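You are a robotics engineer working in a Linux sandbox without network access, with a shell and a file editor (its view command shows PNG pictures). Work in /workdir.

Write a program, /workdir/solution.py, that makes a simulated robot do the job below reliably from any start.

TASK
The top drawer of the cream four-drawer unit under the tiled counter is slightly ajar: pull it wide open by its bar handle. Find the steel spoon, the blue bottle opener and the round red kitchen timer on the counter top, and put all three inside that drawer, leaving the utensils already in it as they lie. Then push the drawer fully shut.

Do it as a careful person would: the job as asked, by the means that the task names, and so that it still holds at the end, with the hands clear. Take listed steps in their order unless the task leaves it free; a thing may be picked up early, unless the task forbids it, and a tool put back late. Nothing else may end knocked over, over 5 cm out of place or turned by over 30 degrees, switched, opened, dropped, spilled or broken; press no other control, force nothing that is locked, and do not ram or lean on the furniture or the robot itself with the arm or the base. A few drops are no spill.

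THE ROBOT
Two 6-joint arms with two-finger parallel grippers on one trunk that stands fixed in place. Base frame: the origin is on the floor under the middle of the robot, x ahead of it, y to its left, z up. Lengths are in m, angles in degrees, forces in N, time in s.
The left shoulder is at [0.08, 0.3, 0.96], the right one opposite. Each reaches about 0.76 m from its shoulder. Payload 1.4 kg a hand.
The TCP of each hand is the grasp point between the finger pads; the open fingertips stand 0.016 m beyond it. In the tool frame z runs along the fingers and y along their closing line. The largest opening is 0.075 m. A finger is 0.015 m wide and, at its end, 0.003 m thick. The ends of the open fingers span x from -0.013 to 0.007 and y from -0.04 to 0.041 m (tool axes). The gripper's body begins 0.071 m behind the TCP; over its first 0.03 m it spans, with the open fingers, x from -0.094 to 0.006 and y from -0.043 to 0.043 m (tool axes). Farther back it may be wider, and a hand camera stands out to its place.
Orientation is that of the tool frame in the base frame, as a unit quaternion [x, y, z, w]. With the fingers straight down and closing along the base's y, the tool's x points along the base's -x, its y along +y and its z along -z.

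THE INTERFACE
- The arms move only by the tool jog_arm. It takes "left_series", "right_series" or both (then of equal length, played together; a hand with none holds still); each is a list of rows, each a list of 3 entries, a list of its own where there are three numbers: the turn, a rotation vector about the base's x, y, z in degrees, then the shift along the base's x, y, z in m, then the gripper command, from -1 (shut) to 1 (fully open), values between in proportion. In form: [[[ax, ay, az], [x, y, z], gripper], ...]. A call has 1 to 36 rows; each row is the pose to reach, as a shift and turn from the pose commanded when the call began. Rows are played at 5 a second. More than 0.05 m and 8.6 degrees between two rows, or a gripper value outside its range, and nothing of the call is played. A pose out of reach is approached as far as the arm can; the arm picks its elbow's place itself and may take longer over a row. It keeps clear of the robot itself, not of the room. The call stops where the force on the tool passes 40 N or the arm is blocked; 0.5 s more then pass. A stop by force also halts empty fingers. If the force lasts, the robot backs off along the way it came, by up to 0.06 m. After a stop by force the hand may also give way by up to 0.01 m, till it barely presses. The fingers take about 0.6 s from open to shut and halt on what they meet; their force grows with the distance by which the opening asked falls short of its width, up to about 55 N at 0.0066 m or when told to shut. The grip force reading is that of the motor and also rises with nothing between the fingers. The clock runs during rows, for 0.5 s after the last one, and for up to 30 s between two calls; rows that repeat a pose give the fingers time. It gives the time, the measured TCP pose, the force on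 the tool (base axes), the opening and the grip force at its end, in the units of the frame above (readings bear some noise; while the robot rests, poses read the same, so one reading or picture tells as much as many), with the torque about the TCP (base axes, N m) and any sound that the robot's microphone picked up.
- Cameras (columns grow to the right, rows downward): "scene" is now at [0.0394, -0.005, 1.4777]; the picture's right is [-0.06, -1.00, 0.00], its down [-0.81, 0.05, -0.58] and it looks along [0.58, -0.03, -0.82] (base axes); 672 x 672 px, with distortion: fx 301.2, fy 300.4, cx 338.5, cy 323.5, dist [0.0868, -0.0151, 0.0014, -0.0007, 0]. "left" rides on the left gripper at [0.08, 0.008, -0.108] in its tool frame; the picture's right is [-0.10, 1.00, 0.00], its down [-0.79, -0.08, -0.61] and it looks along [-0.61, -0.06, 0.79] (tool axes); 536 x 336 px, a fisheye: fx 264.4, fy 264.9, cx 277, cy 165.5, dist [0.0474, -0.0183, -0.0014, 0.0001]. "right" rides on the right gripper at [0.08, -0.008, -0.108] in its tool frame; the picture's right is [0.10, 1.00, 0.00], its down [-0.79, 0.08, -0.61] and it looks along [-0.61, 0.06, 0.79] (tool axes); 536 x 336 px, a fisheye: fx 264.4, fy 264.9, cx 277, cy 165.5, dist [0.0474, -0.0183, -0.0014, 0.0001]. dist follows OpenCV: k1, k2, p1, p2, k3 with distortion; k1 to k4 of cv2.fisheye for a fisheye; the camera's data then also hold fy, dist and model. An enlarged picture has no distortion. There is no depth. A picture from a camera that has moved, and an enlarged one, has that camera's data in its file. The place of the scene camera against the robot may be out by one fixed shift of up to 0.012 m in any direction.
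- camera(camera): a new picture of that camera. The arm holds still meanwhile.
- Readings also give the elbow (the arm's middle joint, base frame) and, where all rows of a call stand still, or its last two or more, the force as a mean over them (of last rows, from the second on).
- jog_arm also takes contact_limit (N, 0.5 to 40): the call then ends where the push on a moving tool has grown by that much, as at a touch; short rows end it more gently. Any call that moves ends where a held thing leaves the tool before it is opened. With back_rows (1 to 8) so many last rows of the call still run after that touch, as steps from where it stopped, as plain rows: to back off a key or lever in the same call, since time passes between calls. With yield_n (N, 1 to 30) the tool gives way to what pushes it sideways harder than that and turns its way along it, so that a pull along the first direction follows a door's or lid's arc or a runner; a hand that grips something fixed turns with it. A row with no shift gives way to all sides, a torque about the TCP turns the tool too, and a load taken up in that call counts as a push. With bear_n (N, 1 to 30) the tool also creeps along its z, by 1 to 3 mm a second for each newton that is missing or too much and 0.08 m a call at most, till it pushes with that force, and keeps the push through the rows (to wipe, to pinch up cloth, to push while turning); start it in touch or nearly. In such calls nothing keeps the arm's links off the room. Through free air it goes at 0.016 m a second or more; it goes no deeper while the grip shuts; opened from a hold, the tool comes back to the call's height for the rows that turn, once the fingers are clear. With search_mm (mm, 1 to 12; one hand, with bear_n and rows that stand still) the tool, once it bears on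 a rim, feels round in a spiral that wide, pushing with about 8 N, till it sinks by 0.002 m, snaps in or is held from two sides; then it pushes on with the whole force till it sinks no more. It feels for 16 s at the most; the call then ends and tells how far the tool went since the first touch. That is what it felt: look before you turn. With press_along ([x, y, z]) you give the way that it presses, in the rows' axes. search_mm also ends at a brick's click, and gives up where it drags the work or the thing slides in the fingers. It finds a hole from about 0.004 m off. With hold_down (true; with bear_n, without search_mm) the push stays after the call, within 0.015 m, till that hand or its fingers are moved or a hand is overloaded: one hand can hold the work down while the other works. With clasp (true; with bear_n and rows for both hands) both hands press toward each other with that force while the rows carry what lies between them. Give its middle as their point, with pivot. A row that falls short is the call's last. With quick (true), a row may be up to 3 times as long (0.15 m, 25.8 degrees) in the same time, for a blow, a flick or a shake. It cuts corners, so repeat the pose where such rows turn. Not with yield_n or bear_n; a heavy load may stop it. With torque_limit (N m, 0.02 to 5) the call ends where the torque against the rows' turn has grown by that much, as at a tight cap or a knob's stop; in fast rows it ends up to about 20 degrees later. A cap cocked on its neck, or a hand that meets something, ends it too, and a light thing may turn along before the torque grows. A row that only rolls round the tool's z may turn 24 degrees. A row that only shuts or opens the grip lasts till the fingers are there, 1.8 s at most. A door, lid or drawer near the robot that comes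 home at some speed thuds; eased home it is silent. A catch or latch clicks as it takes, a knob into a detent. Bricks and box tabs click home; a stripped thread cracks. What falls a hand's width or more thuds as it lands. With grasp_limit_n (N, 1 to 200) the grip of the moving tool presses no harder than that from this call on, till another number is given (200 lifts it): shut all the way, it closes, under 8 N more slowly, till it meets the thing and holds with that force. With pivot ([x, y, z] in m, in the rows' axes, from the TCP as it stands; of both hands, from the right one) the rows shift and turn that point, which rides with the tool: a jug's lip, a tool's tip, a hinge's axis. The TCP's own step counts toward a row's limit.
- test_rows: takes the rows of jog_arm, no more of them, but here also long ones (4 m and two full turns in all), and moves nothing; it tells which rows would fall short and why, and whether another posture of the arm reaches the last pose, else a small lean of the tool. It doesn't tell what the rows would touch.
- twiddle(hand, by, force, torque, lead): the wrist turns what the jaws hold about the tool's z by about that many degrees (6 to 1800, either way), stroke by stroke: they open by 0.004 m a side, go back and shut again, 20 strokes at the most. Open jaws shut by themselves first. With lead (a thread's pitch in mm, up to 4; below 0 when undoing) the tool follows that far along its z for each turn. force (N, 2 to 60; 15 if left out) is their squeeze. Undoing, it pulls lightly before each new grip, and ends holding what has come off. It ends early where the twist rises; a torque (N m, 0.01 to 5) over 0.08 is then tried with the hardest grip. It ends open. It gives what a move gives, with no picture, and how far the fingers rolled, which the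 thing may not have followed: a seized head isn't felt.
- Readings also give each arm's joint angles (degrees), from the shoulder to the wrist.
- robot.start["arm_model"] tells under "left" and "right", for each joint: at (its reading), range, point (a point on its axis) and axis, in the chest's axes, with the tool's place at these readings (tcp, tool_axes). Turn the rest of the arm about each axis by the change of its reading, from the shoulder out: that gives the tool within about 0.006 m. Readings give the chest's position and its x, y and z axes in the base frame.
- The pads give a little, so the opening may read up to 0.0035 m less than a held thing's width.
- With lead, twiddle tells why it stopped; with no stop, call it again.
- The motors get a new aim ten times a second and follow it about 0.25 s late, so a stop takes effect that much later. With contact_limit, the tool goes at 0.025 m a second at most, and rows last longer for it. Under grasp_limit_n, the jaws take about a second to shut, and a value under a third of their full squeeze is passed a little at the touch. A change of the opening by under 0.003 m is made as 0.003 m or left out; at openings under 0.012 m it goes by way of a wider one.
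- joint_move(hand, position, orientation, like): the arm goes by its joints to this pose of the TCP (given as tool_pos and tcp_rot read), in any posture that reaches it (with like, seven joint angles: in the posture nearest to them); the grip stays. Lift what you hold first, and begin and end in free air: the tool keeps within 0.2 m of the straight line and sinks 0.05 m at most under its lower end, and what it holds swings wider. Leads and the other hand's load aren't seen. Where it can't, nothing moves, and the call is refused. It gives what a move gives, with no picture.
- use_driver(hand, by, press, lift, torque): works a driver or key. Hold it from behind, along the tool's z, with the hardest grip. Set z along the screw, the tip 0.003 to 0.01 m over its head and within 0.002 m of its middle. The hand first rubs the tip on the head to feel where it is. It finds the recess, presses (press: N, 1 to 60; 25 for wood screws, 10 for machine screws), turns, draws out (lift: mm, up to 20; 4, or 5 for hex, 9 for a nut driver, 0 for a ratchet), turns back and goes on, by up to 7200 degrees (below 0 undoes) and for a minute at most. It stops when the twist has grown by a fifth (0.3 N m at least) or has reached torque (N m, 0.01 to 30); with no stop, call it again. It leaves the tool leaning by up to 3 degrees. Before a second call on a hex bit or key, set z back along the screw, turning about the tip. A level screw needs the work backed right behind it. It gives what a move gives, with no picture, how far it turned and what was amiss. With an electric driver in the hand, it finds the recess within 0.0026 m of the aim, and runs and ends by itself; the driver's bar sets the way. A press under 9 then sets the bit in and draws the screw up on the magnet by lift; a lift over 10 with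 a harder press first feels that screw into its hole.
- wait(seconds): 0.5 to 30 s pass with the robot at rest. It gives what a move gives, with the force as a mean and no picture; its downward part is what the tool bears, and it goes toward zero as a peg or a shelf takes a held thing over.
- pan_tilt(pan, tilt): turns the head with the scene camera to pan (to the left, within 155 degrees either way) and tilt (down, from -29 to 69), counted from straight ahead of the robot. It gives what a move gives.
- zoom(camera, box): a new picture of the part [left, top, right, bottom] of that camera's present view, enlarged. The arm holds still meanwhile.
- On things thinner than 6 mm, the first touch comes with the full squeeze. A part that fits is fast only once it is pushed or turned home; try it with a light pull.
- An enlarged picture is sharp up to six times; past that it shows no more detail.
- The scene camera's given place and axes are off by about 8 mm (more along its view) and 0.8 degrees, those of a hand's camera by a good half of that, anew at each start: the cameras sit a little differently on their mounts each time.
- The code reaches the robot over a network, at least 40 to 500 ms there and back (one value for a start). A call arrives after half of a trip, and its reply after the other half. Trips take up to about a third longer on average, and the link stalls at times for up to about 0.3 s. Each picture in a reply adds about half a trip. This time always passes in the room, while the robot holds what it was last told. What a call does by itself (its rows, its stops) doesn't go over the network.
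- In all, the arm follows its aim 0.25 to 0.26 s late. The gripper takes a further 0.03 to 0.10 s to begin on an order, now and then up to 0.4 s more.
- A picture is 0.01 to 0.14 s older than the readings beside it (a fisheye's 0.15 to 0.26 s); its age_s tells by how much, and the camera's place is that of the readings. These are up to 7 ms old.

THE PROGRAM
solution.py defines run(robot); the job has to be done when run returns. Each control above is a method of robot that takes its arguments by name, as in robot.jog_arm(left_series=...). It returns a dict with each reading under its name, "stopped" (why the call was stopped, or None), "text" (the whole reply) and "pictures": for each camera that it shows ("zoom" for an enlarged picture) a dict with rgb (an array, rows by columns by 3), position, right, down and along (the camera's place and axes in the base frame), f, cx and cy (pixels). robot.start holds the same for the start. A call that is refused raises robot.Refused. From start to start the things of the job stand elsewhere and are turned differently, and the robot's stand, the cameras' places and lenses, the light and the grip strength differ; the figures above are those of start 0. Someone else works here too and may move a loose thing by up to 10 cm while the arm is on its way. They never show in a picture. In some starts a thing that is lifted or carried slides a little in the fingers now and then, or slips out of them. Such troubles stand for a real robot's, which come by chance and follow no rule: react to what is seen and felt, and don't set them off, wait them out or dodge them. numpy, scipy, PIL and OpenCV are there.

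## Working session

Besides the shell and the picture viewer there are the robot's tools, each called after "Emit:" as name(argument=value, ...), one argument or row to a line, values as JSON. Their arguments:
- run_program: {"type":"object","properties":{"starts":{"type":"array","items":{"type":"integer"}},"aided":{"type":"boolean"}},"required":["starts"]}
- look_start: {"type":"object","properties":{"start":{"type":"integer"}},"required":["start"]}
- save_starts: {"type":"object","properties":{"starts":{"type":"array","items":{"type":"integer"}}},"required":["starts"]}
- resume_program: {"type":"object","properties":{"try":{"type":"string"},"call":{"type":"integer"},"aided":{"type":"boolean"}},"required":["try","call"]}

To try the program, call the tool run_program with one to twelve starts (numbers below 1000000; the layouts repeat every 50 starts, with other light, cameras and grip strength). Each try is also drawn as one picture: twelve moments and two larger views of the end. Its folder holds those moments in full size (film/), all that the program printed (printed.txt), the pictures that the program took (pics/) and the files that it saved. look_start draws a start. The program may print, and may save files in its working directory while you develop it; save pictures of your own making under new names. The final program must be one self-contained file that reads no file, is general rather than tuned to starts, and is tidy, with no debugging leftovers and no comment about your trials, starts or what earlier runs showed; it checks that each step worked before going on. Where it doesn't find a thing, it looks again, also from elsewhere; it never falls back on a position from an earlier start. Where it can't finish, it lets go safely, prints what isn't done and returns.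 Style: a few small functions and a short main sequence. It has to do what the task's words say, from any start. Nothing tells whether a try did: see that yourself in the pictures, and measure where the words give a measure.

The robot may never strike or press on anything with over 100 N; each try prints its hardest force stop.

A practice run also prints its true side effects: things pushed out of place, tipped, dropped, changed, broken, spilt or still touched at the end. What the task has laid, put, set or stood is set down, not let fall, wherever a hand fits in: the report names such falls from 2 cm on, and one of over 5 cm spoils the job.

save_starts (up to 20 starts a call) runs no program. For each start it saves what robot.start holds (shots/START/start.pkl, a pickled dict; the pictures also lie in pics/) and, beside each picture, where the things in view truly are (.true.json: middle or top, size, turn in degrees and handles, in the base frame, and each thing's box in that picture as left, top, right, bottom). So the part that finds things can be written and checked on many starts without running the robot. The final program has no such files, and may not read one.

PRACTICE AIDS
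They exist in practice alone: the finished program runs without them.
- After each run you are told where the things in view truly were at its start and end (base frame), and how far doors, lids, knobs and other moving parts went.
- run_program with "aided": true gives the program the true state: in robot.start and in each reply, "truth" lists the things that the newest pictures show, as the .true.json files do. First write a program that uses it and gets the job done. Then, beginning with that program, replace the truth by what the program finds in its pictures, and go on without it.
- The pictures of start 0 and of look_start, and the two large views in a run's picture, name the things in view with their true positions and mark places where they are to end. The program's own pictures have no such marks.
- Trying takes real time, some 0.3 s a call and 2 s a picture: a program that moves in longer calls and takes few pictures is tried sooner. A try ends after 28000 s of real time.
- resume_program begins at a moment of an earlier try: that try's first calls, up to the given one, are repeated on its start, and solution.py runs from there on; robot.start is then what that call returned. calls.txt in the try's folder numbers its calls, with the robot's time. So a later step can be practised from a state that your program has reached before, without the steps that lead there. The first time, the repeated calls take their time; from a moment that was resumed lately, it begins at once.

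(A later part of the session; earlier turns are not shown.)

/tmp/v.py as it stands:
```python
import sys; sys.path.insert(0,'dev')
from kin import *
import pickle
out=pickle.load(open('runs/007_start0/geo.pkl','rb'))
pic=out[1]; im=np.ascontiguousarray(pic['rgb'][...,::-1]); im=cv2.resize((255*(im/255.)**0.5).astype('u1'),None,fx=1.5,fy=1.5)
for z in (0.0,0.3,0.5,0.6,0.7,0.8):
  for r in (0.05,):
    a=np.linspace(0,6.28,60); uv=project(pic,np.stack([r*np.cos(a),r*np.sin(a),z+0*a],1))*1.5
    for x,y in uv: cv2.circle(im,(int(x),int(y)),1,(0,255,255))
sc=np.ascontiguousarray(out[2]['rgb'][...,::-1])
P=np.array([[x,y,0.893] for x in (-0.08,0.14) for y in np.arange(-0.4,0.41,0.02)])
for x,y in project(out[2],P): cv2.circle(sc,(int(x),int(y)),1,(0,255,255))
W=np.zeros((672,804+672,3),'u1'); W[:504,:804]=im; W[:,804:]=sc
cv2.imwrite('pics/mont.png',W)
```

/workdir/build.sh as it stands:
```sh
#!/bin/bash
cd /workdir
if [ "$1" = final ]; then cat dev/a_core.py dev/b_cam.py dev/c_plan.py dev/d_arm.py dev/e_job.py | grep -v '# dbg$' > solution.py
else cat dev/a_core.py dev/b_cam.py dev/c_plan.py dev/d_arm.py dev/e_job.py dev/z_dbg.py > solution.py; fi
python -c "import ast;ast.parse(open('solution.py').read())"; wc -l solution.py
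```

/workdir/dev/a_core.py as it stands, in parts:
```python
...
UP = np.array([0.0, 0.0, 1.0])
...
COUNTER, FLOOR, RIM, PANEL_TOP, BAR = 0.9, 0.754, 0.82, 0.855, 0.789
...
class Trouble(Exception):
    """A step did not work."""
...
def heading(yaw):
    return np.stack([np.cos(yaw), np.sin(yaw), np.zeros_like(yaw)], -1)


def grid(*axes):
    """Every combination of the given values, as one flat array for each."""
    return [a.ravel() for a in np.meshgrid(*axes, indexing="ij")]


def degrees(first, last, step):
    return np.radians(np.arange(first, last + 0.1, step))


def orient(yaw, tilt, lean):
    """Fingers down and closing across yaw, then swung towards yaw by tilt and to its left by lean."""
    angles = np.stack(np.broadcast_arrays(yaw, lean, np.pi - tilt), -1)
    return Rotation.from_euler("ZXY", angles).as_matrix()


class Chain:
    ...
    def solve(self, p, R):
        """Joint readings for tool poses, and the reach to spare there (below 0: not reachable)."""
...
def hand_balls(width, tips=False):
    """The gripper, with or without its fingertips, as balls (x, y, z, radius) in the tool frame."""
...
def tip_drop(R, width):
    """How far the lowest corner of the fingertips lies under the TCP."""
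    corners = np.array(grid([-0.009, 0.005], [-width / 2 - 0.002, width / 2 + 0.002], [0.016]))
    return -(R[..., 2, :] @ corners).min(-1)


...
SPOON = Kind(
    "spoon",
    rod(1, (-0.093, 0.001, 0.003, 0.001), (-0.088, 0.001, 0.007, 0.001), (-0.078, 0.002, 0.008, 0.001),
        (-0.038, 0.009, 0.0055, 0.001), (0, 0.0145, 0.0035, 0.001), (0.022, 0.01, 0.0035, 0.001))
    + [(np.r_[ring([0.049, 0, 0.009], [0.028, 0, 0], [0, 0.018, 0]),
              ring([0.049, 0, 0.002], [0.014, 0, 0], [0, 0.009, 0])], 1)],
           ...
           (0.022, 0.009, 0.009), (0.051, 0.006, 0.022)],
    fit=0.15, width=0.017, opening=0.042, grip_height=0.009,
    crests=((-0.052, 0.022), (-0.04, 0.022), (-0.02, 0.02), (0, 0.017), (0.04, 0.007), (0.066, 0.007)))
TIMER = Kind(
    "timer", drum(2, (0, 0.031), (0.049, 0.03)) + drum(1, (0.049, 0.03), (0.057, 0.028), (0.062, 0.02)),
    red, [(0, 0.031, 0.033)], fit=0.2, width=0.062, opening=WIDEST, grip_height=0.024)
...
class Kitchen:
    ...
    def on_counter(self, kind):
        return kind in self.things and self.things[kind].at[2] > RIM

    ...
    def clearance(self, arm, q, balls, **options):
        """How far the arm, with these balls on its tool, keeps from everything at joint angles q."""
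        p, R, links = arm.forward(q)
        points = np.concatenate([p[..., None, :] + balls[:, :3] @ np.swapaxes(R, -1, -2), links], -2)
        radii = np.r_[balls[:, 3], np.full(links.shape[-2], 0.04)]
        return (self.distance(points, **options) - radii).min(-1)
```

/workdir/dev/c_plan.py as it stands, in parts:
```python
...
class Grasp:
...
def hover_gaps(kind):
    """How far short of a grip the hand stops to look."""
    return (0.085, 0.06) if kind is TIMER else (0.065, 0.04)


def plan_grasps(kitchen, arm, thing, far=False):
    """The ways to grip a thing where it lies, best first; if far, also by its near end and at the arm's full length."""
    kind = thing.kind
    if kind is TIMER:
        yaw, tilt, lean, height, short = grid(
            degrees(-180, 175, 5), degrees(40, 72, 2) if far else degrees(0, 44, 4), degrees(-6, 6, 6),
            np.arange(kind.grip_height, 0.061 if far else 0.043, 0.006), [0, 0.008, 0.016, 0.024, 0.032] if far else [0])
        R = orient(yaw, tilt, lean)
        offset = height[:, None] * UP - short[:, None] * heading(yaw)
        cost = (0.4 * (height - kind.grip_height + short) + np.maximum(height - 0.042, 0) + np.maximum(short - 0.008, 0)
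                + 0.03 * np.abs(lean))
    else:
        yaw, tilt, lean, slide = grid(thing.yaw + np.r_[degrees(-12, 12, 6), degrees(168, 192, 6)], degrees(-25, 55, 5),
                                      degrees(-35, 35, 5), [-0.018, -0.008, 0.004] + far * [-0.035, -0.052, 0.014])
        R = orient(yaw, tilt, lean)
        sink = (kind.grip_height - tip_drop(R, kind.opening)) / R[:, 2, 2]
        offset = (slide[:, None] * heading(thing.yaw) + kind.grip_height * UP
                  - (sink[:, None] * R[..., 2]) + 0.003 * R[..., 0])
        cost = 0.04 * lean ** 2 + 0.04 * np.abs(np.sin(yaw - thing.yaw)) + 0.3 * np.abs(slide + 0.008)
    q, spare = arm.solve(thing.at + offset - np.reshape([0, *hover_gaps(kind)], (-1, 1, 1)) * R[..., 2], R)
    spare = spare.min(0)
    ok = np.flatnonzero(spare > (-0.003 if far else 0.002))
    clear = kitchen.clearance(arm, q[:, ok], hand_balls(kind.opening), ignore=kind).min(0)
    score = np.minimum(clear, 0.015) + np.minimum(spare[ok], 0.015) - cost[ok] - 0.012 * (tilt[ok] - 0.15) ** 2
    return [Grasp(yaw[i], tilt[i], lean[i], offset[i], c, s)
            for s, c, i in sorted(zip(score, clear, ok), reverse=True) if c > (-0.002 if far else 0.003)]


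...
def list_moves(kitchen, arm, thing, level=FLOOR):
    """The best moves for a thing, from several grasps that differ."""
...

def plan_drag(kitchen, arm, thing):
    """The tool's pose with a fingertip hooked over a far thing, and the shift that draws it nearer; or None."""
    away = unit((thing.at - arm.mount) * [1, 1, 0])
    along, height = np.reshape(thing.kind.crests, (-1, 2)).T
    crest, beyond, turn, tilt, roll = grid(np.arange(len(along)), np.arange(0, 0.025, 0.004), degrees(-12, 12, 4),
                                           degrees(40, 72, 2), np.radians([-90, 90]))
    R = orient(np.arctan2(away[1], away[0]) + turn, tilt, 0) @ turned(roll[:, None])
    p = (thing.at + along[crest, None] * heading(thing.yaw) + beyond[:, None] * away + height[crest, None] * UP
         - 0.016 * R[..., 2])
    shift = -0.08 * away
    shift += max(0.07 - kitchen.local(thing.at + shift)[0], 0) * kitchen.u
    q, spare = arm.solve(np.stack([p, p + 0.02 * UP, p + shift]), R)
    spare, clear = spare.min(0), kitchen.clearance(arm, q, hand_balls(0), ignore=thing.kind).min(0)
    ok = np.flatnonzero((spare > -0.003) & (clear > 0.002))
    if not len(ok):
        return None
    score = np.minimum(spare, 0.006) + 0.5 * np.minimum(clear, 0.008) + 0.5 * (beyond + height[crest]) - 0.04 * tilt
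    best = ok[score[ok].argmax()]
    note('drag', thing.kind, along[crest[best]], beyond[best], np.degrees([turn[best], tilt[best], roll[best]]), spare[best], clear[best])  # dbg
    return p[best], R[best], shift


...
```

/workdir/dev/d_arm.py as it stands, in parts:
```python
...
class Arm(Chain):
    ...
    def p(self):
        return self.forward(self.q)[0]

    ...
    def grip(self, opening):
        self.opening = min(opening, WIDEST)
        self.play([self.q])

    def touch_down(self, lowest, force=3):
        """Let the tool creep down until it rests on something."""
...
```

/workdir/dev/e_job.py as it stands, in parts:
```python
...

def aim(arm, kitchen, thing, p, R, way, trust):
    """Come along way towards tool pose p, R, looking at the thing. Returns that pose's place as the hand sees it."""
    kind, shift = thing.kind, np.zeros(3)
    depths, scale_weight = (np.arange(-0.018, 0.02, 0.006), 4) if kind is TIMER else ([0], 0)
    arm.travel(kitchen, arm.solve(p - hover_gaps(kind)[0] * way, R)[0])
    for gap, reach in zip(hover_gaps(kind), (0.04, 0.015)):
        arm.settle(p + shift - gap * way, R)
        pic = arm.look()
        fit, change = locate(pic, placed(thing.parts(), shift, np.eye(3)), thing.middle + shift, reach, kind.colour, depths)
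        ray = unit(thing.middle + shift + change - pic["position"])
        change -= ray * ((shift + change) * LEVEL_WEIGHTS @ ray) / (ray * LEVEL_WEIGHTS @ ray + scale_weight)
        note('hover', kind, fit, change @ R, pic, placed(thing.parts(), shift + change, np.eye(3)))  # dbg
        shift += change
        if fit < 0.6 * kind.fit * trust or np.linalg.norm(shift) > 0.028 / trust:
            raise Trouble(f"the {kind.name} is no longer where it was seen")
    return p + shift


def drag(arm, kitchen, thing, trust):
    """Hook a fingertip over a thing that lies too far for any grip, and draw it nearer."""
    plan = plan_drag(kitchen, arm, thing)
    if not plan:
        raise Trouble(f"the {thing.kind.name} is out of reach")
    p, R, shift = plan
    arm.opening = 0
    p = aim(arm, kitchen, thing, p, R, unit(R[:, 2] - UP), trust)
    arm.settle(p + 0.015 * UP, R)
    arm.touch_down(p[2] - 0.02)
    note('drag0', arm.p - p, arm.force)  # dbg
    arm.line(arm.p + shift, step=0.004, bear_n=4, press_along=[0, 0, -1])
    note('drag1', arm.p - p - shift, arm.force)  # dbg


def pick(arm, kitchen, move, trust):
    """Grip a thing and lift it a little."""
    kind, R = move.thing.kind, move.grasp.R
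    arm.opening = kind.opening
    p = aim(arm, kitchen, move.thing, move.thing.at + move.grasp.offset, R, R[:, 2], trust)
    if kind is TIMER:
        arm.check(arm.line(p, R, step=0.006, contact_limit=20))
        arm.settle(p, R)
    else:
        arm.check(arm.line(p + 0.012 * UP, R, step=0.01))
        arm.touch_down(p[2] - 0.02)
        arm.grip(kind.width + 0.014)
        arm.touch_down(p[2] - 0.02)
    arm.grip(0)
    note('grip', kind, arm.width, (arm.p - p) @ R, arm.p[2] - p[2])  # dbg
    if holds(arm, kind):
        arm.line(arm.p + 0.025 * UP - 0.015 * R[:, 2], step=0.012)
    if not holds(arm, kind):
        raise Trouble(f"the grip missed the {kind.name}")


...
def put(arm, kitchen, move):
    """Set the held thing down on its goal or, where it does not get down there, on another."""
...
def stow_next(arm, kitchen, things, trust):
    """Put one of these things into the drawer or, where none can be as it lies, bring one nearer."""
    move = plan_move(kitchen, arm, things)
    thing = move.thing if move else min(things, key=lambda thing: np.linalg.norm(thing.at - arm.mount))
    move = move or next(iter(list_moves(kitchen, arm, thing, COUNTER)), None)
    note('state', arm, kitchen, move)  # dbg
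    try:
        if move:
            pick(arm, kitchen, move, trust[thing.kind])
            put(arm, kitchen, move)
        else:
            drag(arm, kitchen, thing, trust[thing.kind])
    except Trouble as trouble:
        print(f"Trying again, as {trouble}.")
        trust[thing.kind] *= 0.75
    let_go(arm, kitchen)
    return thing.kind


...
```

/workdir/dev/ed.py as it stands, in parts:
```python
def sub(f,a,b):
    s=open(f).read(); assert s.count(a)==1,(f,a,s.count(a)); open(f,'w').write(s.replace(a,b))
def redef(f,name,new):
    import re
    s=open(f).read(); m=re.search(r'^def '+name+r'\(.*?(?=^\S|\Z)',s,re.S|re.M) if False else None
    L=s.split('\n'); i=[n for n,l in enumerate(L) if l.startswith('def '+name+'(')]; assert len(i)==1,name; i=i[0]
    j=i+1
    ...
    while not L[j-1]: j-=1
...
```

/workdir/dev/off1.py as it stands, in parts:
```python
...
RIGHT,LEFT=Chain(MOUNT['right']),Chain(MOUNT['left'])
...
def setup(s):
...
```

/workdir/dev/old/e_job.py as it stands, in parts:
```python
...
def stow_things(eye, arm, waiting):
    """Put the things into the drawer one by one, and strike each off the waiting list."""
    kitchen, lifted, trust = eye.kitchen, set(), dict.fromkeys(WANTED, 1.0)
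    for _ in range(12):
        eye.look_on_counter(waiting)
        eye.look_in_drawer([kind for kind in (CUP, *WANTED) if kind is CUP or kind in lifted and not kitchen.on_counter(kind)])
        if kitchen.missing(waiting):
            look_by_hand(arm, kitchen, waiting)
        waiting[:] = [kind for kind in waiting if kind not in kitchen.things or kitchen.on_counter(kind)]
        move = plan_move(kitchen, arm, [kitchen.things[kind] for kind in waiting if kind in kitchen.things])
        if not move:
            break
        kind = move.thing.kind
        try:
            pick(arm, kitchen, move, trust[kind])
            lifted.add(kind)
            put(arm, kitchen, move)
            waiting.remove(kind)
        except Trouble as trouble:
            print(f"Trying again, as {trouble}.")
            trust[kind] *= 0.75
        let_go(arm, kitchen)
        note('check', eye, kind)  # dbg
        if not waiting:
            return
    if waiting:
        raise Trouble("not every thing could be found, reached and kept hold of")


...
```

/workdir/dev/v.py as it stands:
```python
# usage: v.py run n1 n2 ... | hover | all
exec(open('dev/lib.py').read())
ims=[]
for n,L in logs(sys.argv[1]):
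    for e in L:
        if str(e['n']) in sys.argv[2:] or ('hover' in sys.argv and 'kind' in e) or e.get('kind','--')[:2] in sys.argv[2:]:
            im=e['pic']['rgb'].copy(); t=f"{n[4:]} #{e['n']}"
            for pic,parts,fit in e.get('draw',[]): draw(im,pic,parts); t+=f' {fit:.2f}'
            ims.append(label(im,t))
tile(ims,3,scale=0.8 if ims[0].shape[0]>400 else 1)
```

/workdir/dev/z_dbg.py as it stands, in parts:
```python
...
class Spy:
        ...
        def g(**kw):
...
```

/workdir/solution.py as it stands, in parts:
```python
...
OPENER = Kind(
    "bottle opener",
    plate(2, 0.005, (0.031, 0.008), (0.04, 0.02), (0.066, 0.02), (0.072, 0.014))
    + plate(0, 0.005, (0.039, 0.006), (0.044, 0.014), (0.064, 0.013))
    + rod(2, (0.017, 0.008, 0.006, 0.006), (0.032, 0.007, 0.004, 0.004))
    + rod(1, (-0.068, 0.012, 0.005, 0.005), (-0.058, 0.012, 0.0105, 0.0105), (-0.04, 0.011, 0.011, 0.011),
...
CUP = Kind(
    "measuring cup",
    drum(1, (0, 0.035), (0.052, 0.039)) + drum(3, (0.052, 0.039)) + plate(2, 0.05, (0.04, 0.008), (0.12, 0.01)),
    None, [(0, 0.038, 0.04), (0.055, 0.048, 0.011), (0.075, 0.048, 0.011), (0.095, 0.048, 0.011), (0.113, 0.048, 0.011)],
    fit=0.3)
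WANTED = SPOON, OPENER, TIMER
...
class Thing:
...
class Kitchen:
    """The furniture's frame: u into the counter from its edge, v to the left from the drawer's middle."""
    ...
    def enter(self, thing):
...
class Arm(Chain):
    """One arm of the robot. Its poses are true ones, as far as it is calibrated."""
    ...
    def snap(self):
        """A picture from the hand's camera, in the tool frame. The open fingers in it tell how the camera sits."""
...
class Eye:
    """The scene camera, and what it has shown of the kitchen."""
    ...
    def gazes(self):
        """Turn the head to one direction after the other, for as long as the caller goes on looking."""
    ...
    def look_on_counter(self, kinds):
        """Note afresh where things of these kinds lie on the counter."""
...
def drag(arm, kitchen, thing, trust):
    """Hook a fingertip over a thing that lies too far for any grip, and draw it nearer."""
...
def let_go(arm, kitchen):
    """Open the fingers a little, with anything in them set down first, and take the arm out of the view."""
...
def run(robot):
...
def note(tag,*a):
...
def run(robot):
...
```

View /workdir/pics/mont.png

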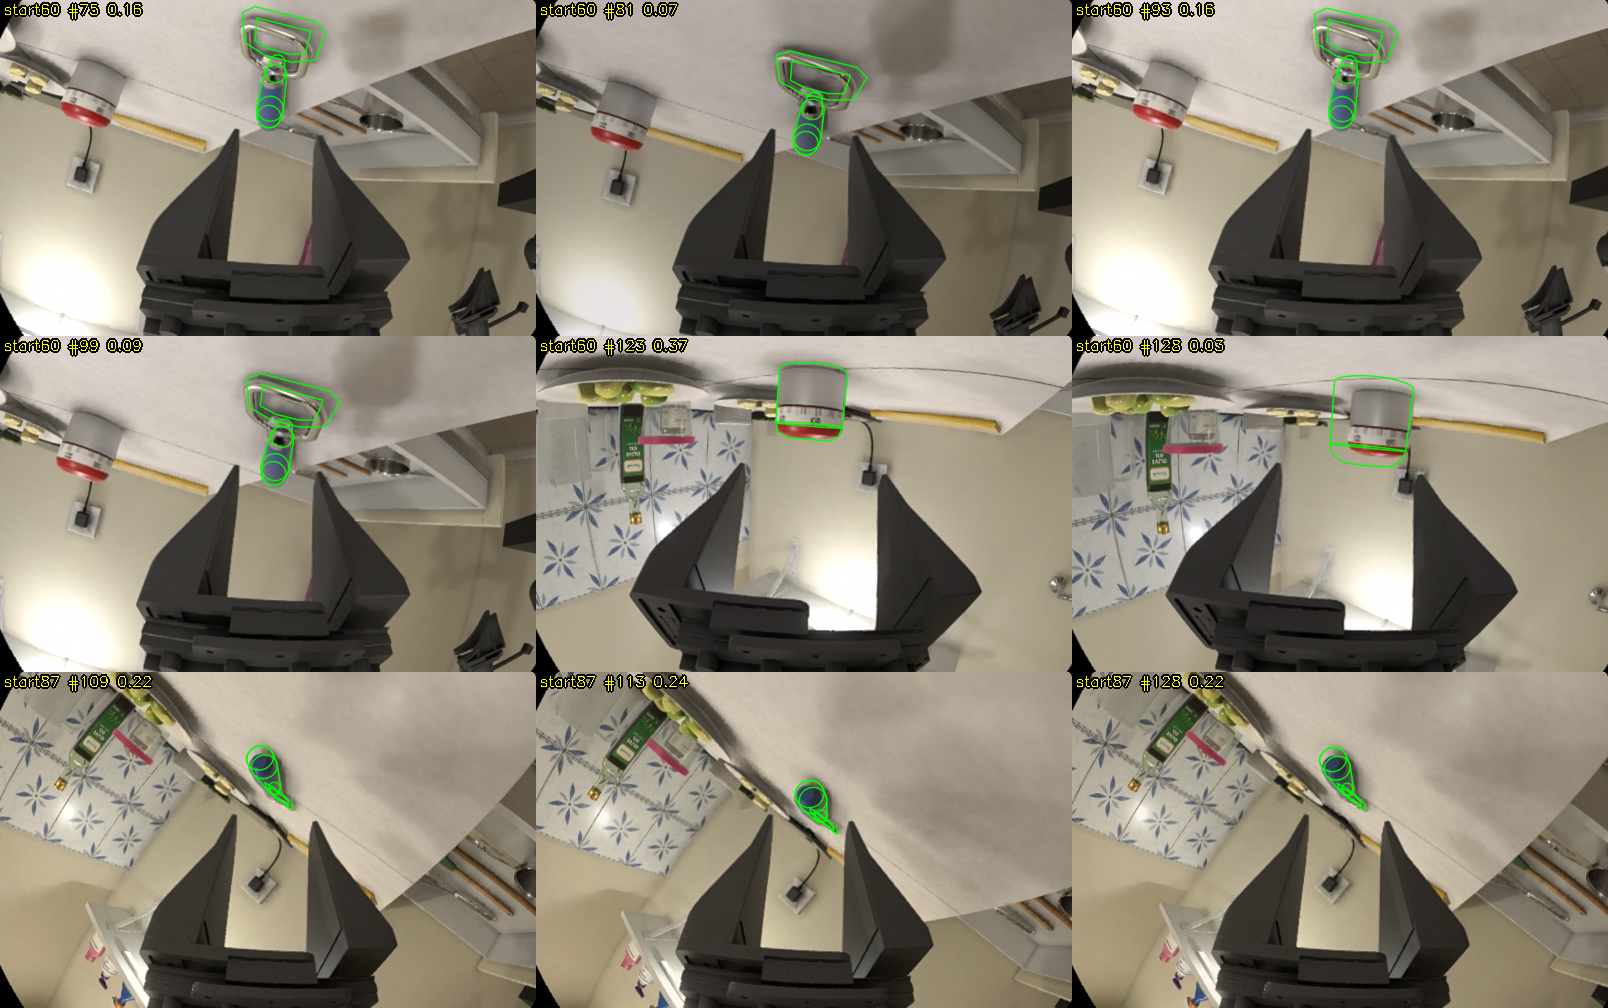

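```bash
cd /workdir; cat > dev/res.py <<'E'
# usage: res.py RUN N expfile  -> appends a restore() and the experiment to solution.py
import sys,base64,zlib,subprocess
subprocess.run(['./build.sh'])
b=base64.b64encode(zlib.compress(open(f'runs/{sys.argv[1]}/state{sys.argv[2]}.pkl','rb').read())).decode()
open('solution.py','a').write(f'''
def restore(robot):
    import base64,zlib
    s=pickle.loads(zlib.decompress(base64.b64decode("{b}")))
    eye, left, right = Eye(robot), Arm(robot, "left"), Arm(robot, "right")
    k=eye.kitchen=Kitchen(*s['k'][:3]); k.free=s['k'][3]
    for name,at,yaw in s['things']: k.enter(Thing([x for x in (*WANTED,CUP) if x.name==name][0],at,yaw))
    right.mount,right.offsets=s['mount'],s['offsets']; right.lens_fit,right.lens_error=s['lens']
    next(eye.gazes())
    return eye,k,left,right
'''+open(sys.argv[3]).read())
E
cat > dev/exp11.py <<'E'
def _run(robot):
    eye,kitchen,left,right=restore(robot)
    for _ in range(2):
        far=kitchen.things[OPENER]
        drag(right, kitchen, far, 0.8)
        right.snap()
        let_go(right,kitchen)
        eye.look_on_counter([far.kind])
        note('dragged', far, kitchen.things.get(far.kind))
E
python dev/res.py 025_start87 103 dev/exp11.py
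```

```text
1316 solution.py
```

Emit:
resume_program(
  try="025_start87",
  call=103,
)

```text
start 87: the program ran to its end; ended at 252 s after 44 calls; force stops 0; side effects: none; picture: runs/026_start87/film.png
truly, at the start (base frame, m): top drawer middle [0.827, 0.19, 0.772], slid to 0.05 (shut 0.0, open 0.475); bottle opener middle [0.797, -0.03, 0.912], turned 76.0 degrees; top drawer inside top [0.893, 0.19, 0.754], turned -90.0 degrees; steel spoon middle [0.737, -0.331, 0.908], turned -173.0 degrees; kitchen timer middle [0.675, -0.109, 0.917], turned -132.0 degrees; dial middle [0.675, -0.109, 0.948], turned to 0.0 degrees (shut 0.0, open 355.0); dish cloth middle [0.765, 0.306, 0.906], its own corners [[0.646, 0.343, 0.903], [0.648, 0.339, 0.91], [0.865, 0.371, 0.909], [0.864, 0.376, 0.903]], 53% lying open; hand towel middle [0.102, 0.434, 1.116], its own corners [[-0.042, 0.416, 0.989], [0.241, 0.421, 0.992], [0.237, 0.449, 0.995], [-0.038, 0.446, 0.999]], 7% lying open
truly, at the end (base frame, m): top drawer middle [0.496, 0.19, 0.772], slid to 0.3804 (shut 0.0, open 0.475); bottle opener middle [0.802, -0.03, 0.912], turned 95.0 degrees; top drawer inside top [0.563, 0.19, 0.754], turned -90.0 degrees; steel spoon middle [0.352, 0.149, 0.762], turned -73.0 degrees; kitchen timer middle [0.39, 0.017, 0.771], turned -67.0 degrees; hand towel middle [0.102, 0.434, 1.116], its own corners [[-0.042, 0.416, 0.989], [0.241, 0.421, 0.992], [0.237, 0.449, 0.995], [-0.038, 0.446, 0.999]], 7% lying open; whisk middle [0.533, 0.36, 0.78], turned 0.0 degrees; dial middle [0.39, 0.017, 0.802], turned to 0.0 degrees (shut 0.0, open 355.0); silicone spatula middle [0.533, 0.27, 0.76], turned 0.0 degrees; wooden spoon middle [0.533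, 0.19, 0.762], turned 0.0 degrees
truly, parts that move: top drawer slides from 0 (shut) to 475 (open) mm: 50 at the start, 50 to 380.4 on the way, 380.4 at the end; dial turns from 0 (shut) to 355 (open) degrees: 0 at the start, 0 to 0 on the way, 0 at the end; second drawer slides from 0 (shut) to 475 (open) mm: 0 at the start, 0 to 0 on the way, 0 at the end; third drawer slides from 0 (shut) to 475 (open) mm: 0 at the start, 0 to 0 on the way, 0 at the end
```

```bash
cd /workdir; cat runs/026_start87/notes.txt; python dev/v.py 026 $(grep camera runs/026_start87/calls.txt | awk '$1>105{print $1-103}' | paste -sd' ')
```

```text
2 drag bottl -0.052 0.024 [-12,66,90] 0.007 0.013
7 hover bottl 0.300 [4,6,9]
13 hover bottl 0.333 [-1,1,1]
15 touch -0.024 [3,0,1]
16 touch -0.013 [-2,0,0]
17 touch -0.002 [0,0,3]
17 drag0 [-2,1,-5] [0,0,3]
18 drag1 [13,8,-8] [8,3,4]
23 route right None 0.013
25 seen bottl 0.366 ([780,-17,900] y84)
25 dragged ([780,-16,900] y76) ([780,-17,900] y84)
25 drag bottl -0.052 0.024 [-12,68,90] 0.006 0.010
29 hover bottl 0.298 [6,6,11]
32 hover bottl 0.331 [-2,1,1]
36 touch -0.002 [12,3,0]
36 drag0 [-1,-2,-3] [12,3,0]
37 drag1 [12,4,-9] [7,2,4]
42 route right None 0.013
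44 seen bottl 0.352 ([785,-17,900] y96)
44 dragged ([780,-17,900] y84) ([785,-17,900] y96)
```

View /workdir/pics/mont.png

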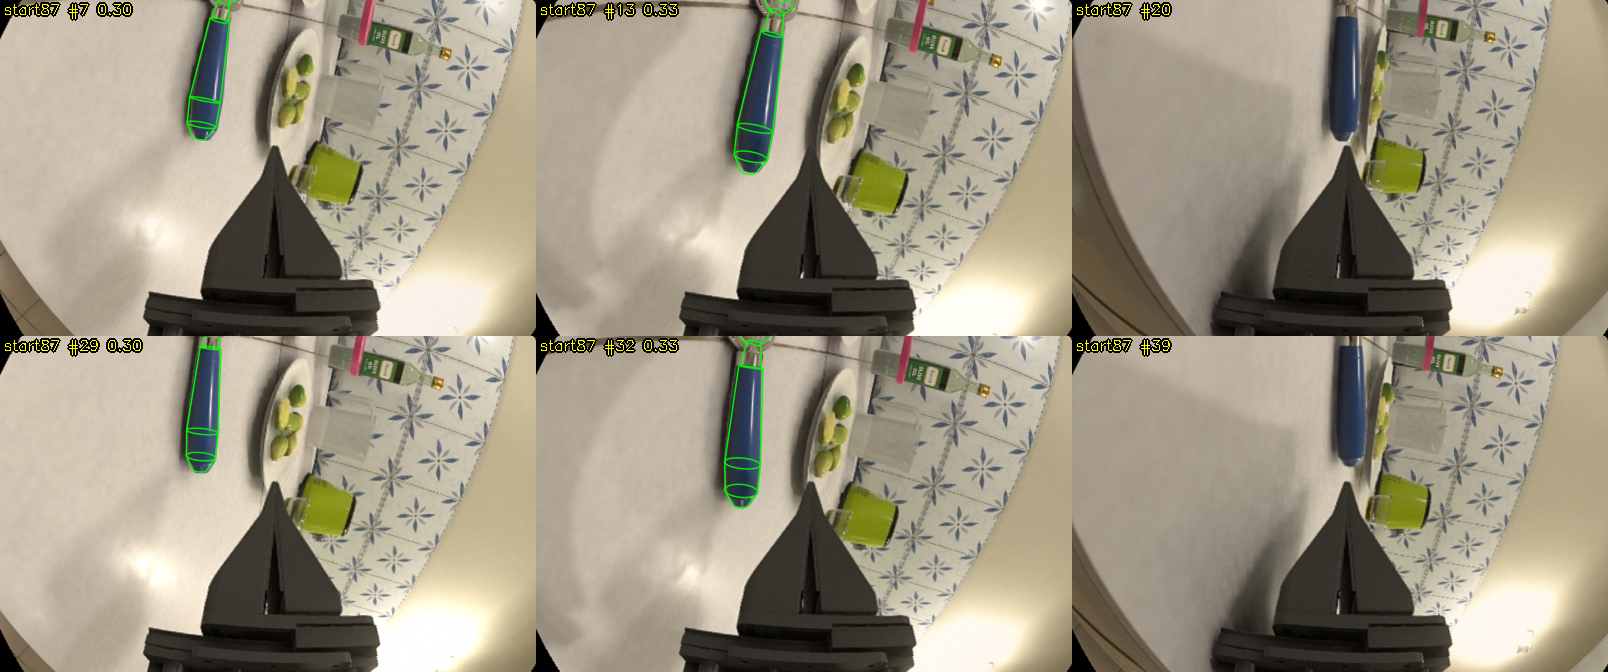

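```bash
cd /workdir; cat > dev/t23.py <<'E'
import sys; sys.argv=sys.argv[:1]; __name__='x'
exec(open('dev/off1.py').read())
k=setup(37); thing=k.things[OPENER]; k.things={OPENER:thing}; kind=OPENER
for opening in (0.042,0.032):
  for L in (35,45,50,55,60,65):
    yaw,tilt,lean,slide=grid(thing.yaw+degrees(-36,36,6),degrees(-25,60,5),np.radians([-L,L]),[-0.052])
    R=orient(yaw,tilt,lean)
    sink=(kind.grip_height-tip_drop(R,opening))/R[:,2,2]
    # tips level with the handle's axis
    off=slide[:,None]*heading(thing.yaw)+0.011*UP-0.012*R[...,2]+0.002*R[...,0]
    off[:,2]=np.maximum(off[:,2],tip_drop(R,0.028))
    q,sp=RIGHT.solve(thing.at+off,R); cl=k.clearance(RIGHT,q,hand_balls(opening),ignore=kind)
    s=np.where(cl>-0.002,sp,-1); i=s.argmax()
    print(opening,L,'spare %.0f clear %.0f yaw %.0f tilt %.0f h %.0f'%(s[i]*1e3,cl[i]*1e3,np.degrees(yaw[i]-thing.yaw),np.degrees(tilt[i]),off[i,2]*1e3))
E
python dev/t23.py
```

```text
0.042 35 spare -36 clear 0 yaw -24 tilt 50 h 21
0.042 45 spare -8 clear -1 yaw -24 tilt 55 h 21
0.042 50 spare 0 clear -1 yaw -18 tilt 55 h 21
0.042 55 spare -3 clear -1 yaw -6 tilt 45 h 22
0.042 60 spare -5 clear -2 yaw 18 tilt 25 h 22
0.042 65 spare -245 clear 12 yaw -18 tilt -25 h 22
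0.032 35 spare -36 clear 3 yaw -24 tilt 50 h 21
0.032 45 spare -8 clear -1 yaw -24 tilt 55 h 21
0.032 50 spare 0 clear 0 yaw -18 tilt 55 h 21
0.032 55 spare 8 clear -1 yaw -18 tilt 55 h 21
0.032 60 spare 7 clear -2 yaw -6 tilt 45 h 21
0.032 65 spare 5 clear -2 yaw 30 tilt 15 h 22
```

```bash
cd /workdir; cp dev/c_plan.py dev/old/c_plan_drag.py; cp dev/e_job.py dev/old/e_job_drag.py; python - <<'X'
exec(open('dev/ed.py').read())
import re
def remove(f,name):
    redef(f,name,'@@@'); s=open(f).read(); open(f,'w').write(s.replace('@@@\n\n\n',''))
remove(C,'plan_drag'); remove(E,'drag')
s=open(A).read()
s=re.sub(r',\n    crests=\(.*\)\)\)\n',')\n',s); s=re.sub(r'    crests: tuple.*\n','',s); s=s.replace('opening=0.042, grip_height=0.009','opening=0.042, grip_height=0.01'); open(A,'w').write(s)
redef(C,'plan_grasps','''
def timer_grips(far):
    """Hand angles and offsets for a grip on the timer, and what speaks against each."""
    yaw, tilt, lean, height, short = grid(
        degrees(-180, 175, 5), degrees(40, 72, 2) if far else degrees(0, 44, 4), degrees(-6, 6, 6),
        np.arange(TIMER.grip_height, 0.061 if far else 0.043, 0.006), np.arange(0, 0.033, 0.008) if far else [0])
    cost = (0.4 * (height - TIMER.grip_height + short) + np.maximum(height - 0.042, 0) + np.maximum(short - 0.008, 0)
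            + 0.03 * np.abs(lean))
    return yaw, tilt, lean, height[:, None] * UP - short[:, None] * heading(yaw), cost


def handle_grips(thing, far):
    """Hand angles and offsets for a grip across a handle, tips on the counter, and what speaks against each."""
    kind, axis = thing.kind, heading(thing.yaw)
    skew, most = (degrees(-24, 24, 6), 55) if far else (degrees(-12, 12, 6), 35)
    yaw, tilt, lean, slide = grid(thing.yaw + np.r_[skew, skew + np.pi], degrees(-25, 55, 5), degrees(-most, most, 5),
                                  [-0.052, -0.035, -0.018, 0, 0.016] if far else [-0.016, -0.006, 0.006])
    R = orient(yaw, tilt, lean)
    along, height = R[..., 2], tip_drop(R, kind.width + 0.01)
    offset = along * ((height - kind.grip_height) / along[:, 2])[:, None]
    offset += (slide - (offset + 0.012 * along) @ axis)[:, None] * axis
    offset[:, 2] = tip_drop(R, kind.opening)
    cost = 0.04 * lean ** 2 + 0.04 * np.abs(np.sin(yaw - thing.yaw)) + 0.3 * np.abs(slide + 0.006)
    return yaw, tilt, lean, offset, cost


def plan_grasps(kitchen, arm, thing, far=False):
    """The ways to grip a thing where it lies, best first; if far, also by its near end and at the arm's full length."""
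    kind = thing.kind
    yaw, tilt, lean, offset, cost = timer_grips(far) if kind is TIMER else handle_grips(thing, far)
    R = orient(yaw, tilt, lean)
    q, spare = arm.solve(thing.at + offset - np.reshape([0, *hover_gaps(kind)], (-1, 1, 1)) * R[..., 2], R)
    spare = spare.min(0)
    ok = np.flatnonzero(spare > (-0.012 if far else 0.002))
    clear = kitchen.clearance(arm, q[:, ok], hand_balls(kind.opening), ignore=kind).min(0)
    score = (np.minimum(clear, 0.015) + np.minimum(spare[ok], 0.015) + 3 * np.minimum(spare[ok], 0.006 * far)
             - cost[ok] - 0.012 * (tilt[ok] - 0.15) ** 2)
    return [Grasp(yaw[i], tilt[i], lean[i], offset[i], c, s)
            for s, c, i in sorted(zip(score, clear, ok), reverse=True) if c > (-0.002 if far else 0.003)]
''')
sub(E,'''    try:
        if move:
            pick(arm, kitchen, move, trust[thing.kind])
            put(arm, kitchen, move)
        else:
            drag(arm, kitchen, thing, trust[thing.kind])
''','''    if not move:
        raise Trouble(f"the {thing.kind.name} lies out of reach")
    try:
        pick(arm, kitchen, move, trust[thing.kind])
        put(arm, kitchen, move)
''')
sub(E,'''def aim(arm, kitchen, thing, p, R, way, trust):
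    """Come along way towards tool pose p, R, looking at the thing. Returns that pose's place as the hand sees it."""
    kind, shift = thing.kind, np.zeros(3)
''','''def aim(arm, kitchen, thing, p, R, trust):
    """Come up to the grip at tool pose p, R, looking at the thing. Returns the place for it as the hand sees it."""
    kind, way, shift = thing.kind, R[:, 2], np.zeros(3)
''')
sub(E,'R, R[:, 2], trust)','R, trust)')
sub(E,'''        arm.touch_down(p[2] - 0.02)
        arm.grip(kind.width + 0.014)
        arm.touch_down(p[2] - 0.02)
''','''        arm.touch_down(p[2] - 0.02)
        arm.grip(kind.width + 0.01)
        arm.touch_down(p[2] - 0.03)
''')
X
grep -n "grip_height" dev/a_core.py
cat > dev/t22.py <<'E'
import sys; sys.argv=sys.argv[:1]; __name__='x'
exec(open('dev/off1.py').read())
for s,kind in ((10,TIMER),(37,OPENER),(15,TIMER),(2,OPENER),(32,SPOON)):
    k=setup(s); th=k.things[kind]; k.things={kind:th,CUP:k.things[CUP]}
    t0=time.time(); g=plan_grasps(k,RIGHT,th,True)
    print(s,len(g),[ (round(np.degrees(x.yaw-th.yaw)),round(np.degrees(x.tilt)),round(np.degrees(x.lean)),round(x.clear*1e3),round(x.offset[2]*1e3),round(RIGHT.solve(th.at+x.offset,x.R)[1]*1e3)) for x in g[:4]],len(list_moves(k,RIGHT,th)),len(list_moves(k,RIGHT,th,COUNTER)),time.time()-t0)
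E
python dev/t22.py
cat > dev/exp11.py <<'E'
def _run(robot):
    eye,kitchen,left,right=restore(robot)
    trust=dict.fromkeys(WANTED,1.0)
    for _ in range(3):
        if not kitchen.on_counter(OPENER): break
        stow_next(right,kitchen,[kitchen.things[OPENER]],trust)
        if not kitchen.on_counter(OPENER): break
        eye.look_on_counter([OPENER])
E
python dev/res.py 025_start87 103 dev/exp11.py
```

```text
194:    grip_height: float = 0
205:    fit=0.36, width=0.007, opening=0.034, grip_height=0.012)
215:    fit=0.15, width=0.017, opening=0.042, grip_height=0.01)
218:    red, [(0, 0.031, 0.033)], fit=0.2, width=0.062, opening=WIDEST, grip_height=0.024)
10 62 [(160, 70, 0, 2, 60, -2), (165, 70, -6, 2, 60, -1), (155, 70, 6, 2, 60, -1), (160, 70, 6, 2, 60, -1)] 0 58 1.0093755722045898
37 105 [(-6, 50, -55, 3, 27, 10), (-6, 55, -55, 1, 26, 12), (-12, 55, -50, 4, 26, 6), (-12, 50, -55, 3, 27, 12)] 0 150 1.8178784847259521
15 7685 [(-58, 60, 0, 8, 42, 14), (-53, 60, 0, 8, 42, 13), (-63, 60, 0, 8, 42, 13), (-58, 58, 0, 13, 42, 6)] 0 150 2.990830898284912
2 2073 [(0, 55, 25, 12, 22, 20), (6, 55, 20, 13, 20, 15), (0, 55, 15, 14, 19, 13), (0, 55, 20, 13, 20, 10)] 150 150 4.131365537643433
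32 1352 [(180, 55, 0, 15, 13, 17), (180, 55, 5, 15, 15, 15), (180, 55, -5, 15, 15, 18), (180, 55, -10, 14, 16, 19)] 150 150 5.79056715965271
1287 solution.py
```

Emit:
resume_program(
  try="025_start87",
  call=103,
)

```text
start 87: the program ran to its end; ended at 287 s after 62 calls; force stops 0; side effects: none; picture: runs/027_start87/film.png
truly, at the start (base frame, m): top drawer middle [0.827, 0.19, 0.772], slid to 0.05 (shut 0.0, open 0.475); bottle opener middle [0.797, -0.03, 0.912], turned 76.0 degrees; top drawer inside top [0.893, 0.19, 0.754], turned -90.0 degrees; steel spoon middle [0.737, -0.331, 0.908], turned -173.0 degrees; kitchen timer middle [0.675, -0.109, 0.917], turned -132.0 degrees; dial middle [0.675, -0.109, 0.948], turned to 0.0 degrees (shut 0.0, open 355.0); dish cloth middle [0.765, 0.306, 0.906], its own corners [[0.646, 0.343, 0.903], [0.648, 0.339, 0.91], [0.865, 0.371, 0.909], [0.864, 0.376, 0.903]], 53% lying open; hand towel middle [0.102, 0.434, 1.116], its own corners [[-0.042, 0.416, 0.989], [0.241, 0.421, 0.992], [0.237, 0.449, 0.995], [-0.038, 0.446, 0.999]], 7% lying open
truly, at the end (base frame, m): top drawer middle [0.496, 0.19, 0.772], slid to 0.3804 (shut 0.0, open 0.475); bottle opener middle [0.376, 0.274, 0.765], turned 80.0 degrees; top drawer inside top [0.563, 0.19, 0.754], turned -90.0 degrees; steel spoon middle [0.352, 0.149, 0.762], turned -73.0 degrees; kitchen timer middle [0.39, 0.017, 0.771], turned -67.0 degrees; hand towel middle [0.102, 0.434, 1.116], its own corners [[-0.042, 0.416, 0.989], [0.241, 0.421, 0.992], [0.237, 0.449, 0.995], [-0.038, 0.446, 0.999]], 7% lying open; whisk middle [0.533, 0.36, 0.78], turned 0.0 degrees; dial middle [0.39, 0.017, 0.802], turned to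 0.0 degrees (shut 0.0, open 355.0); silicone spatula middle [0.533, 0.27, 0.76], turned 0.0 degrees; wooden spoon middle [0.533, 0.19, 0.762], turned 0.0 degrees
truly, parts that move: top drawer slides from 0 (shut) to 475 (open) mm: 50 at the start, 50 to 380.4 on the way, 380.4 at the end; dial turns from 0 (shut) to 355 (open) degrees: 0 at the start, 0 to 0 on the way, 0 at the end
```

```bash
cd /workdir; grep -v touch runs/027_start87/notes.txt; ./build.sh
```

```text
2 fetch bottl [45,-50] [-27,-56,27] 0.007 ([683,-202,900] y70)
6 hover bottl 0.197 [7,-7,4]
9 hover bottl 0.221 [5,0,-1]
15 grip bottl 0.018 [2,1,8] -0.005
16 route right bottl -0.014
24 put bottl 0.018 [8,0,-6] ([683,-202,900] y70)
28 route right None 0.013
30 seen bottl 0.364 ([684,-187,900] y68)
30 packing bottl t40 l-20 c17 ([364,267,754] y80)
35 hover bottl 0.178 [0,-12,4]
41 hover bottl 0.209 [4,-1,-1]
47 grip bottl 0.018 [1,-1,2] -0.001
48 route right bottl 0.006
57 put bottl 0.018 [4,8,1] ([364,267,754] y80)
61 route right None 0.013
1287 solution.py
```

Emit:
run_program(
  starts=[10,110,137,187],
)

```text
start 10: the program ran to its end; ended at 250 s after 132 calls; force stops 0; side effects: none; picture: runs/028_start10/film.png
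truly, at the start (base frame, m): top drawer middle [0.931, -0.026, 0.772], slid to 0.05 (shut 0.0, open 0.475); bottle opener middle [0.602, -0.139, 0.912], turned -112.0 degrees; steel spoon middle [0.513, -0.359, 0.908], turned -133.0 degrees; kitchen timer middle [0.808, -0.159, 0.917], turned -150.0 degrees; left cupboard door middle [0.451, -0.297, 0.506], turned to 0.0 degrees (shut 0.0, open 108.0); blender lid middle [0.569, -0.569, 0.922], turned -135.0 degrees
truly, at the end (base frame, m): top drawer middle [0.646, 0.26, 0.772], slid to 0.4538 (shut 0.0, open 0.475); bottle opener middle [0.636, 0.038, 0.765], turned -134.0 degrees; top drawer inside top [0.692, 0.213, 0.754], turned -135.0 degrees; steel spoon middle [0.474, 0.204, 0.762], turned -104.0 degrees; kitchen timer middle [0.824, -0.158, 0.917], turned -134.0 degrees; measuring cup middle [0.558, 0.121, 0.78], turned -45.0 degrees
truly, parts that move: top drawer slides from 0 (shut) to 475 (open) mm: 50 at the start, 48.5 to 453.8 on the way, 453.8 at the end; left cupboard door turns from 0 (shut) to 108 (open) degrees: 0 at the start, 0 to 0 on the way, 0 at the end; dial turns from 0 (shut) to 355 (open) degrees: 0 at the start, 0 to 1.6 on the way, 1.2 at the end; second drawer slides from 0 (shut) to 475 (open) mm: 0 at the start, 0 to 0 on the way, 0 at the end; kitchen scale tare button slides from 0 (shut) to 2 (open) mm: -0 at the start, -0 to -0 on the way, -0 at the end; third drawer slides from 0 (shut) to 475 (open) mm: 0 at the start, 0 to 0 on the way, 0 at the end
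Trying again, as the grip missed the timer.
Not done: the timer lies out of reach.

start 110: the program ran to its end; ended at 623 s after 318 calls; force stops 0; side effects: none; picture: runs/028_start110/film.png
truly, at the start (base frame, m): top drawer middle [0.931, -0.026, 0.772], slid to 0.05 (shut 0.0, open 0.475); bottle opener middle [0.602, -0.139, 0.912], turned -112.0 degrees; steel spoon middle [0.513, -0.359, 0.908], turned -133.0 degrees; kitchen timer middle [0.808, -0.159, 0.917], turned -150.0 degrees; left cupboard door middle [0.451, -0.297, 0.506], turned to 0.0 degrees (shut 0.0, open 108.0); blender lid middle [0.569, -0.569, 0.922], turned -135.0 degrees
truly, at the end (base frame, m): top drawer middle [0.649, 0.256, 0.772], slid to 0.4491 (shut 0.0, open 0.475); bottle opener middle [0.489, 0.202, 0.765], turned -135.0 degrees; top drawer inside top [0.696, 0.209, 0.754], turned -135.0 degrees; steel spoon middle [0.454, 0.231, 0.762], turned -155.0 degrees; kitchen timer middle [0.824, -0.157, 0.917], turned -139.0 degrees; measuring cup middle [0.561, 0.117, 0.78], turned -45.0 degrees
truly, parts that move: top drawer slides from 0 (shut) to 475 (open) mm: 50 at the start, 49.9 to 449.1 on the way, 449.1 at the end; left cupboard door turns from 0 (shut) to 108 (open) degrees: 0 at the start, 0 to 0 on the way, 0 at the end; dial turns from 0 (shut) to 355 (open) degrees: 0 at the start, 0 to 2 on the way, 0.9 at the end; second drawer slides from 0 (shut) to 475 (open) mm: 0 at the start, 0 to 0 on the way, 0 at the end; kitchen scale tare button slides from 0 (shut) to 2 (open) mm: -0 at the start, -0 to -0 on the way, -0 at the end; third drawer slides from 0 (shut) to 475 (open) mm: 0 at the start, 0 to 0 on the way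, 0 at the end
Trying again, as the grip missed the timer.
Trying again, as the grip missed the timer.
Trying again, as the grip missed the timer.
Trying again, as the grip missed the timer.
Trying again, as the grip missed the timer.
Trying again, as the grip missed the timer.
Trying again, as the grip missed the timer.
Trying again, as the grip missed the timer.
Trying again, as the grip missed the timer.
Trying again, as the grip missed the timer.
Trying again, as the grip missed the timer.
Trying again, as the grip missed the timer.
Not done: not every thing could be found, reached and kept hold of.

start 137: the program ran to its end; ended at 348 s after 197 calls; force stops 0; side effects: none; picture: runs/028_start137/film.png
truly, at the start (base frame, m): top drawer middle [0.827, 0.19, 0.772], slid to 0.05 (shut 0.0, open 0.475); bottle opener middle [0.797, -0.03, 0.912], turned 76.0 degrees; top drawer inside top [0.893, 0.19, 0.754], turned -90.0 degrees; steel spoon middle [0.737, -0.331, 0.908], turned -173.0 degrees; kitchen timer middle [0.675, -0.109, 0.917], turned -132.0 degrees; dial middle [0.675, -0.109, 0.948], turned to 0.0 degrees (shut 0.0, open 355.0); dish cloth middle [0.765, 0.306, 0.906], its own corners [[0.646, 0.343, 0.903], [0.648, 0.339, 0.91], [0.865, 0.371, 0.909], [0.864, 0.376, 0.903]], 53% lying open; hand towel middle [0.102, 0.434, 1.116], its own corners [[-0.042, 0.416, 0.989], [0.241, 0.421, 0.992], [0.237, 0.449, 0.995], [-0.038, 0.446, 0.999]], 7% lying open
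truly, at the end (base frame, m): top drawer middle [0.877, 0.19, 0.772], slid to 0.0 (shut 0.0, open 0.475); bottle opener middle [0.792, 0.11, 0.765], turned 108.0 degrees; hand towel middle [0.102, 0.434, 1.116], its own corners [[-0.042, 0.416, 0.989], [0.241, 0.421, 0.992], [0.237, 0.449, 0.995], [-0.038, 0.446, 0.999]], 7% lying open
truly, parts that move: top drawer slides from 0 (shut) to 475 (open) mm: 50 at the start, 0 to 370.1 on the way, 0 at the end; dial turns from 0 (shut) to 355 (open) degrees: 0 at the start, 0 to 0 on the way, 0 at the end; second drawer slides from 0 (shut) to 475 (open) mm: 0 at the start, 0 to 0 on the way, 0 at the end; kitchen scale tare button slides from 0 (shut) to 2 (open) mm: -0 at the start, -0 to -0 on the way, -0 at the end; third drawer slides from 0 (shut) to 475 (open) mm: 0 at the start, 0 to 0 on the way, 0 at the end; left cupboard door turns from 0 (shut) to 108 (open) degrees: 0 at the start, 0 to 0 on the way, 0 at the end

start 187: the program ran to its end; ended at 599 s after 350 calls; force stops 1, the hardest at 40 N; side effects: none; picture: runs/028_start187/film.png
truly, at the start (base frame, m): top drawer middle [0.827, 0.19, 0.772], slid to 0.05 (shut 0.0, open 0.475); bottle opener middle [0.797, -0.03, 0.912], turned 76.0 degrees; steel spoon middle [0.737, -0.331, 0.908], turned -173.0 degrees; kitchen timer middle [0.675, -0.109, 0.917], turned -132.0 degrees; dial middle [0.675, -0.109, 0.948], turned to 0.0 degrees (shut 0.0, open 355.0); dish cloth middle [0.765, 0.306, 0.906], its own corners [[0.646, 0.343, 0.903], [0.648, 0.339, 0.91], [0.865, 0.371, 0.909], [0.864, 0.376, 0.903]], 53% lying open; hand towel middle [0.102, 0.434, 1.116], its own corners [[-0.042, 0.416, 0.989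], [0.241, 0.421, 0.992], [0.237, 0.449, 0.995], [-0.038, 0.446, 0.999]], 7% lying open
truly, at the end (base frame, m): top drawer middle [0.498, 0.19, 0.772], slid to 0.3793 (shut 0.0, open 0.475); bottle opener middle [0.822, -0.02, 0.911], turned 93.0 degrees; top drawer inside top [0.564, 0.19, 0.754], turned -90.0 degrees; steel spoon middle [0.354, 0.155, 0.762], turned -82.0 degrees; kitchen timer middle [0.389, 0.013, 0.771], turned -67.0 degrees; hand towel middle [0.102, 0.434, 1.116], its own corners [[-0.042, 0.416, 0.989], [0.241, 0.421, 0.992], [0.237, 0.449, 0.995], [-0.038, 0.446, 0.999]], 7% lying open; whisk middle [0.534, 0.36, 0.78], turned 0.0 degrees; dial middle [0.389, 0.013, 0.802], turned to 0.0 degrees (shut 0.0, open 355.0); silicone spatula middle [0.534, 0.27, 0.76], turned 0.0 degrees; wooden spoon middle [0.534, 0.19, 0.762], turned 0.0 degrees
truly, parts that move: top drawer slides from 0 (shut) to 475 (open) mm: 50 at the start, 50 to 379.4 on the way, 379.3 at the end; dial turns from 0 (shut) to 355 (open) degrees: 0 at the start, 0 to 0 on the way, 0 at the end; second drawer slides from 0 (shut) to 475 (open) mm: 0 at the start, 0 to 0 on the way, 0 at the end; kitchen scale tare button slides from 0 (shut) to 2 (open) mm: -0 at the start, -0 to -0 on the way, -0 at the end; third drawer slides from 0 (shut) to 475 (open) mm: 0 at the start, 0 to 0 on the way, 0 at the end
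Trying again, as the grip missed the bottle opener.
Trying again, as the grip missed the bottle opener.
Trying again, as the grip missed the bottle opener.
Trying again, as the grip missed the bottle opener.
Trying again, as the grip missed the bottle opener.
Trying again, as the grip missed the bottle opener.
Trying again, as the grip missed the bottle opener.
Trying again, as the grip missed the bottle opener.
Trying again, as the grip missed the bottle opener.
Trying again, as the grip missed the bottle opener.
Trying again, as the grip missed the bottle opener.
Trying again, as the grip missed the bottle opener.
Not done: not every thing could be found, reached and kept hold of.
```

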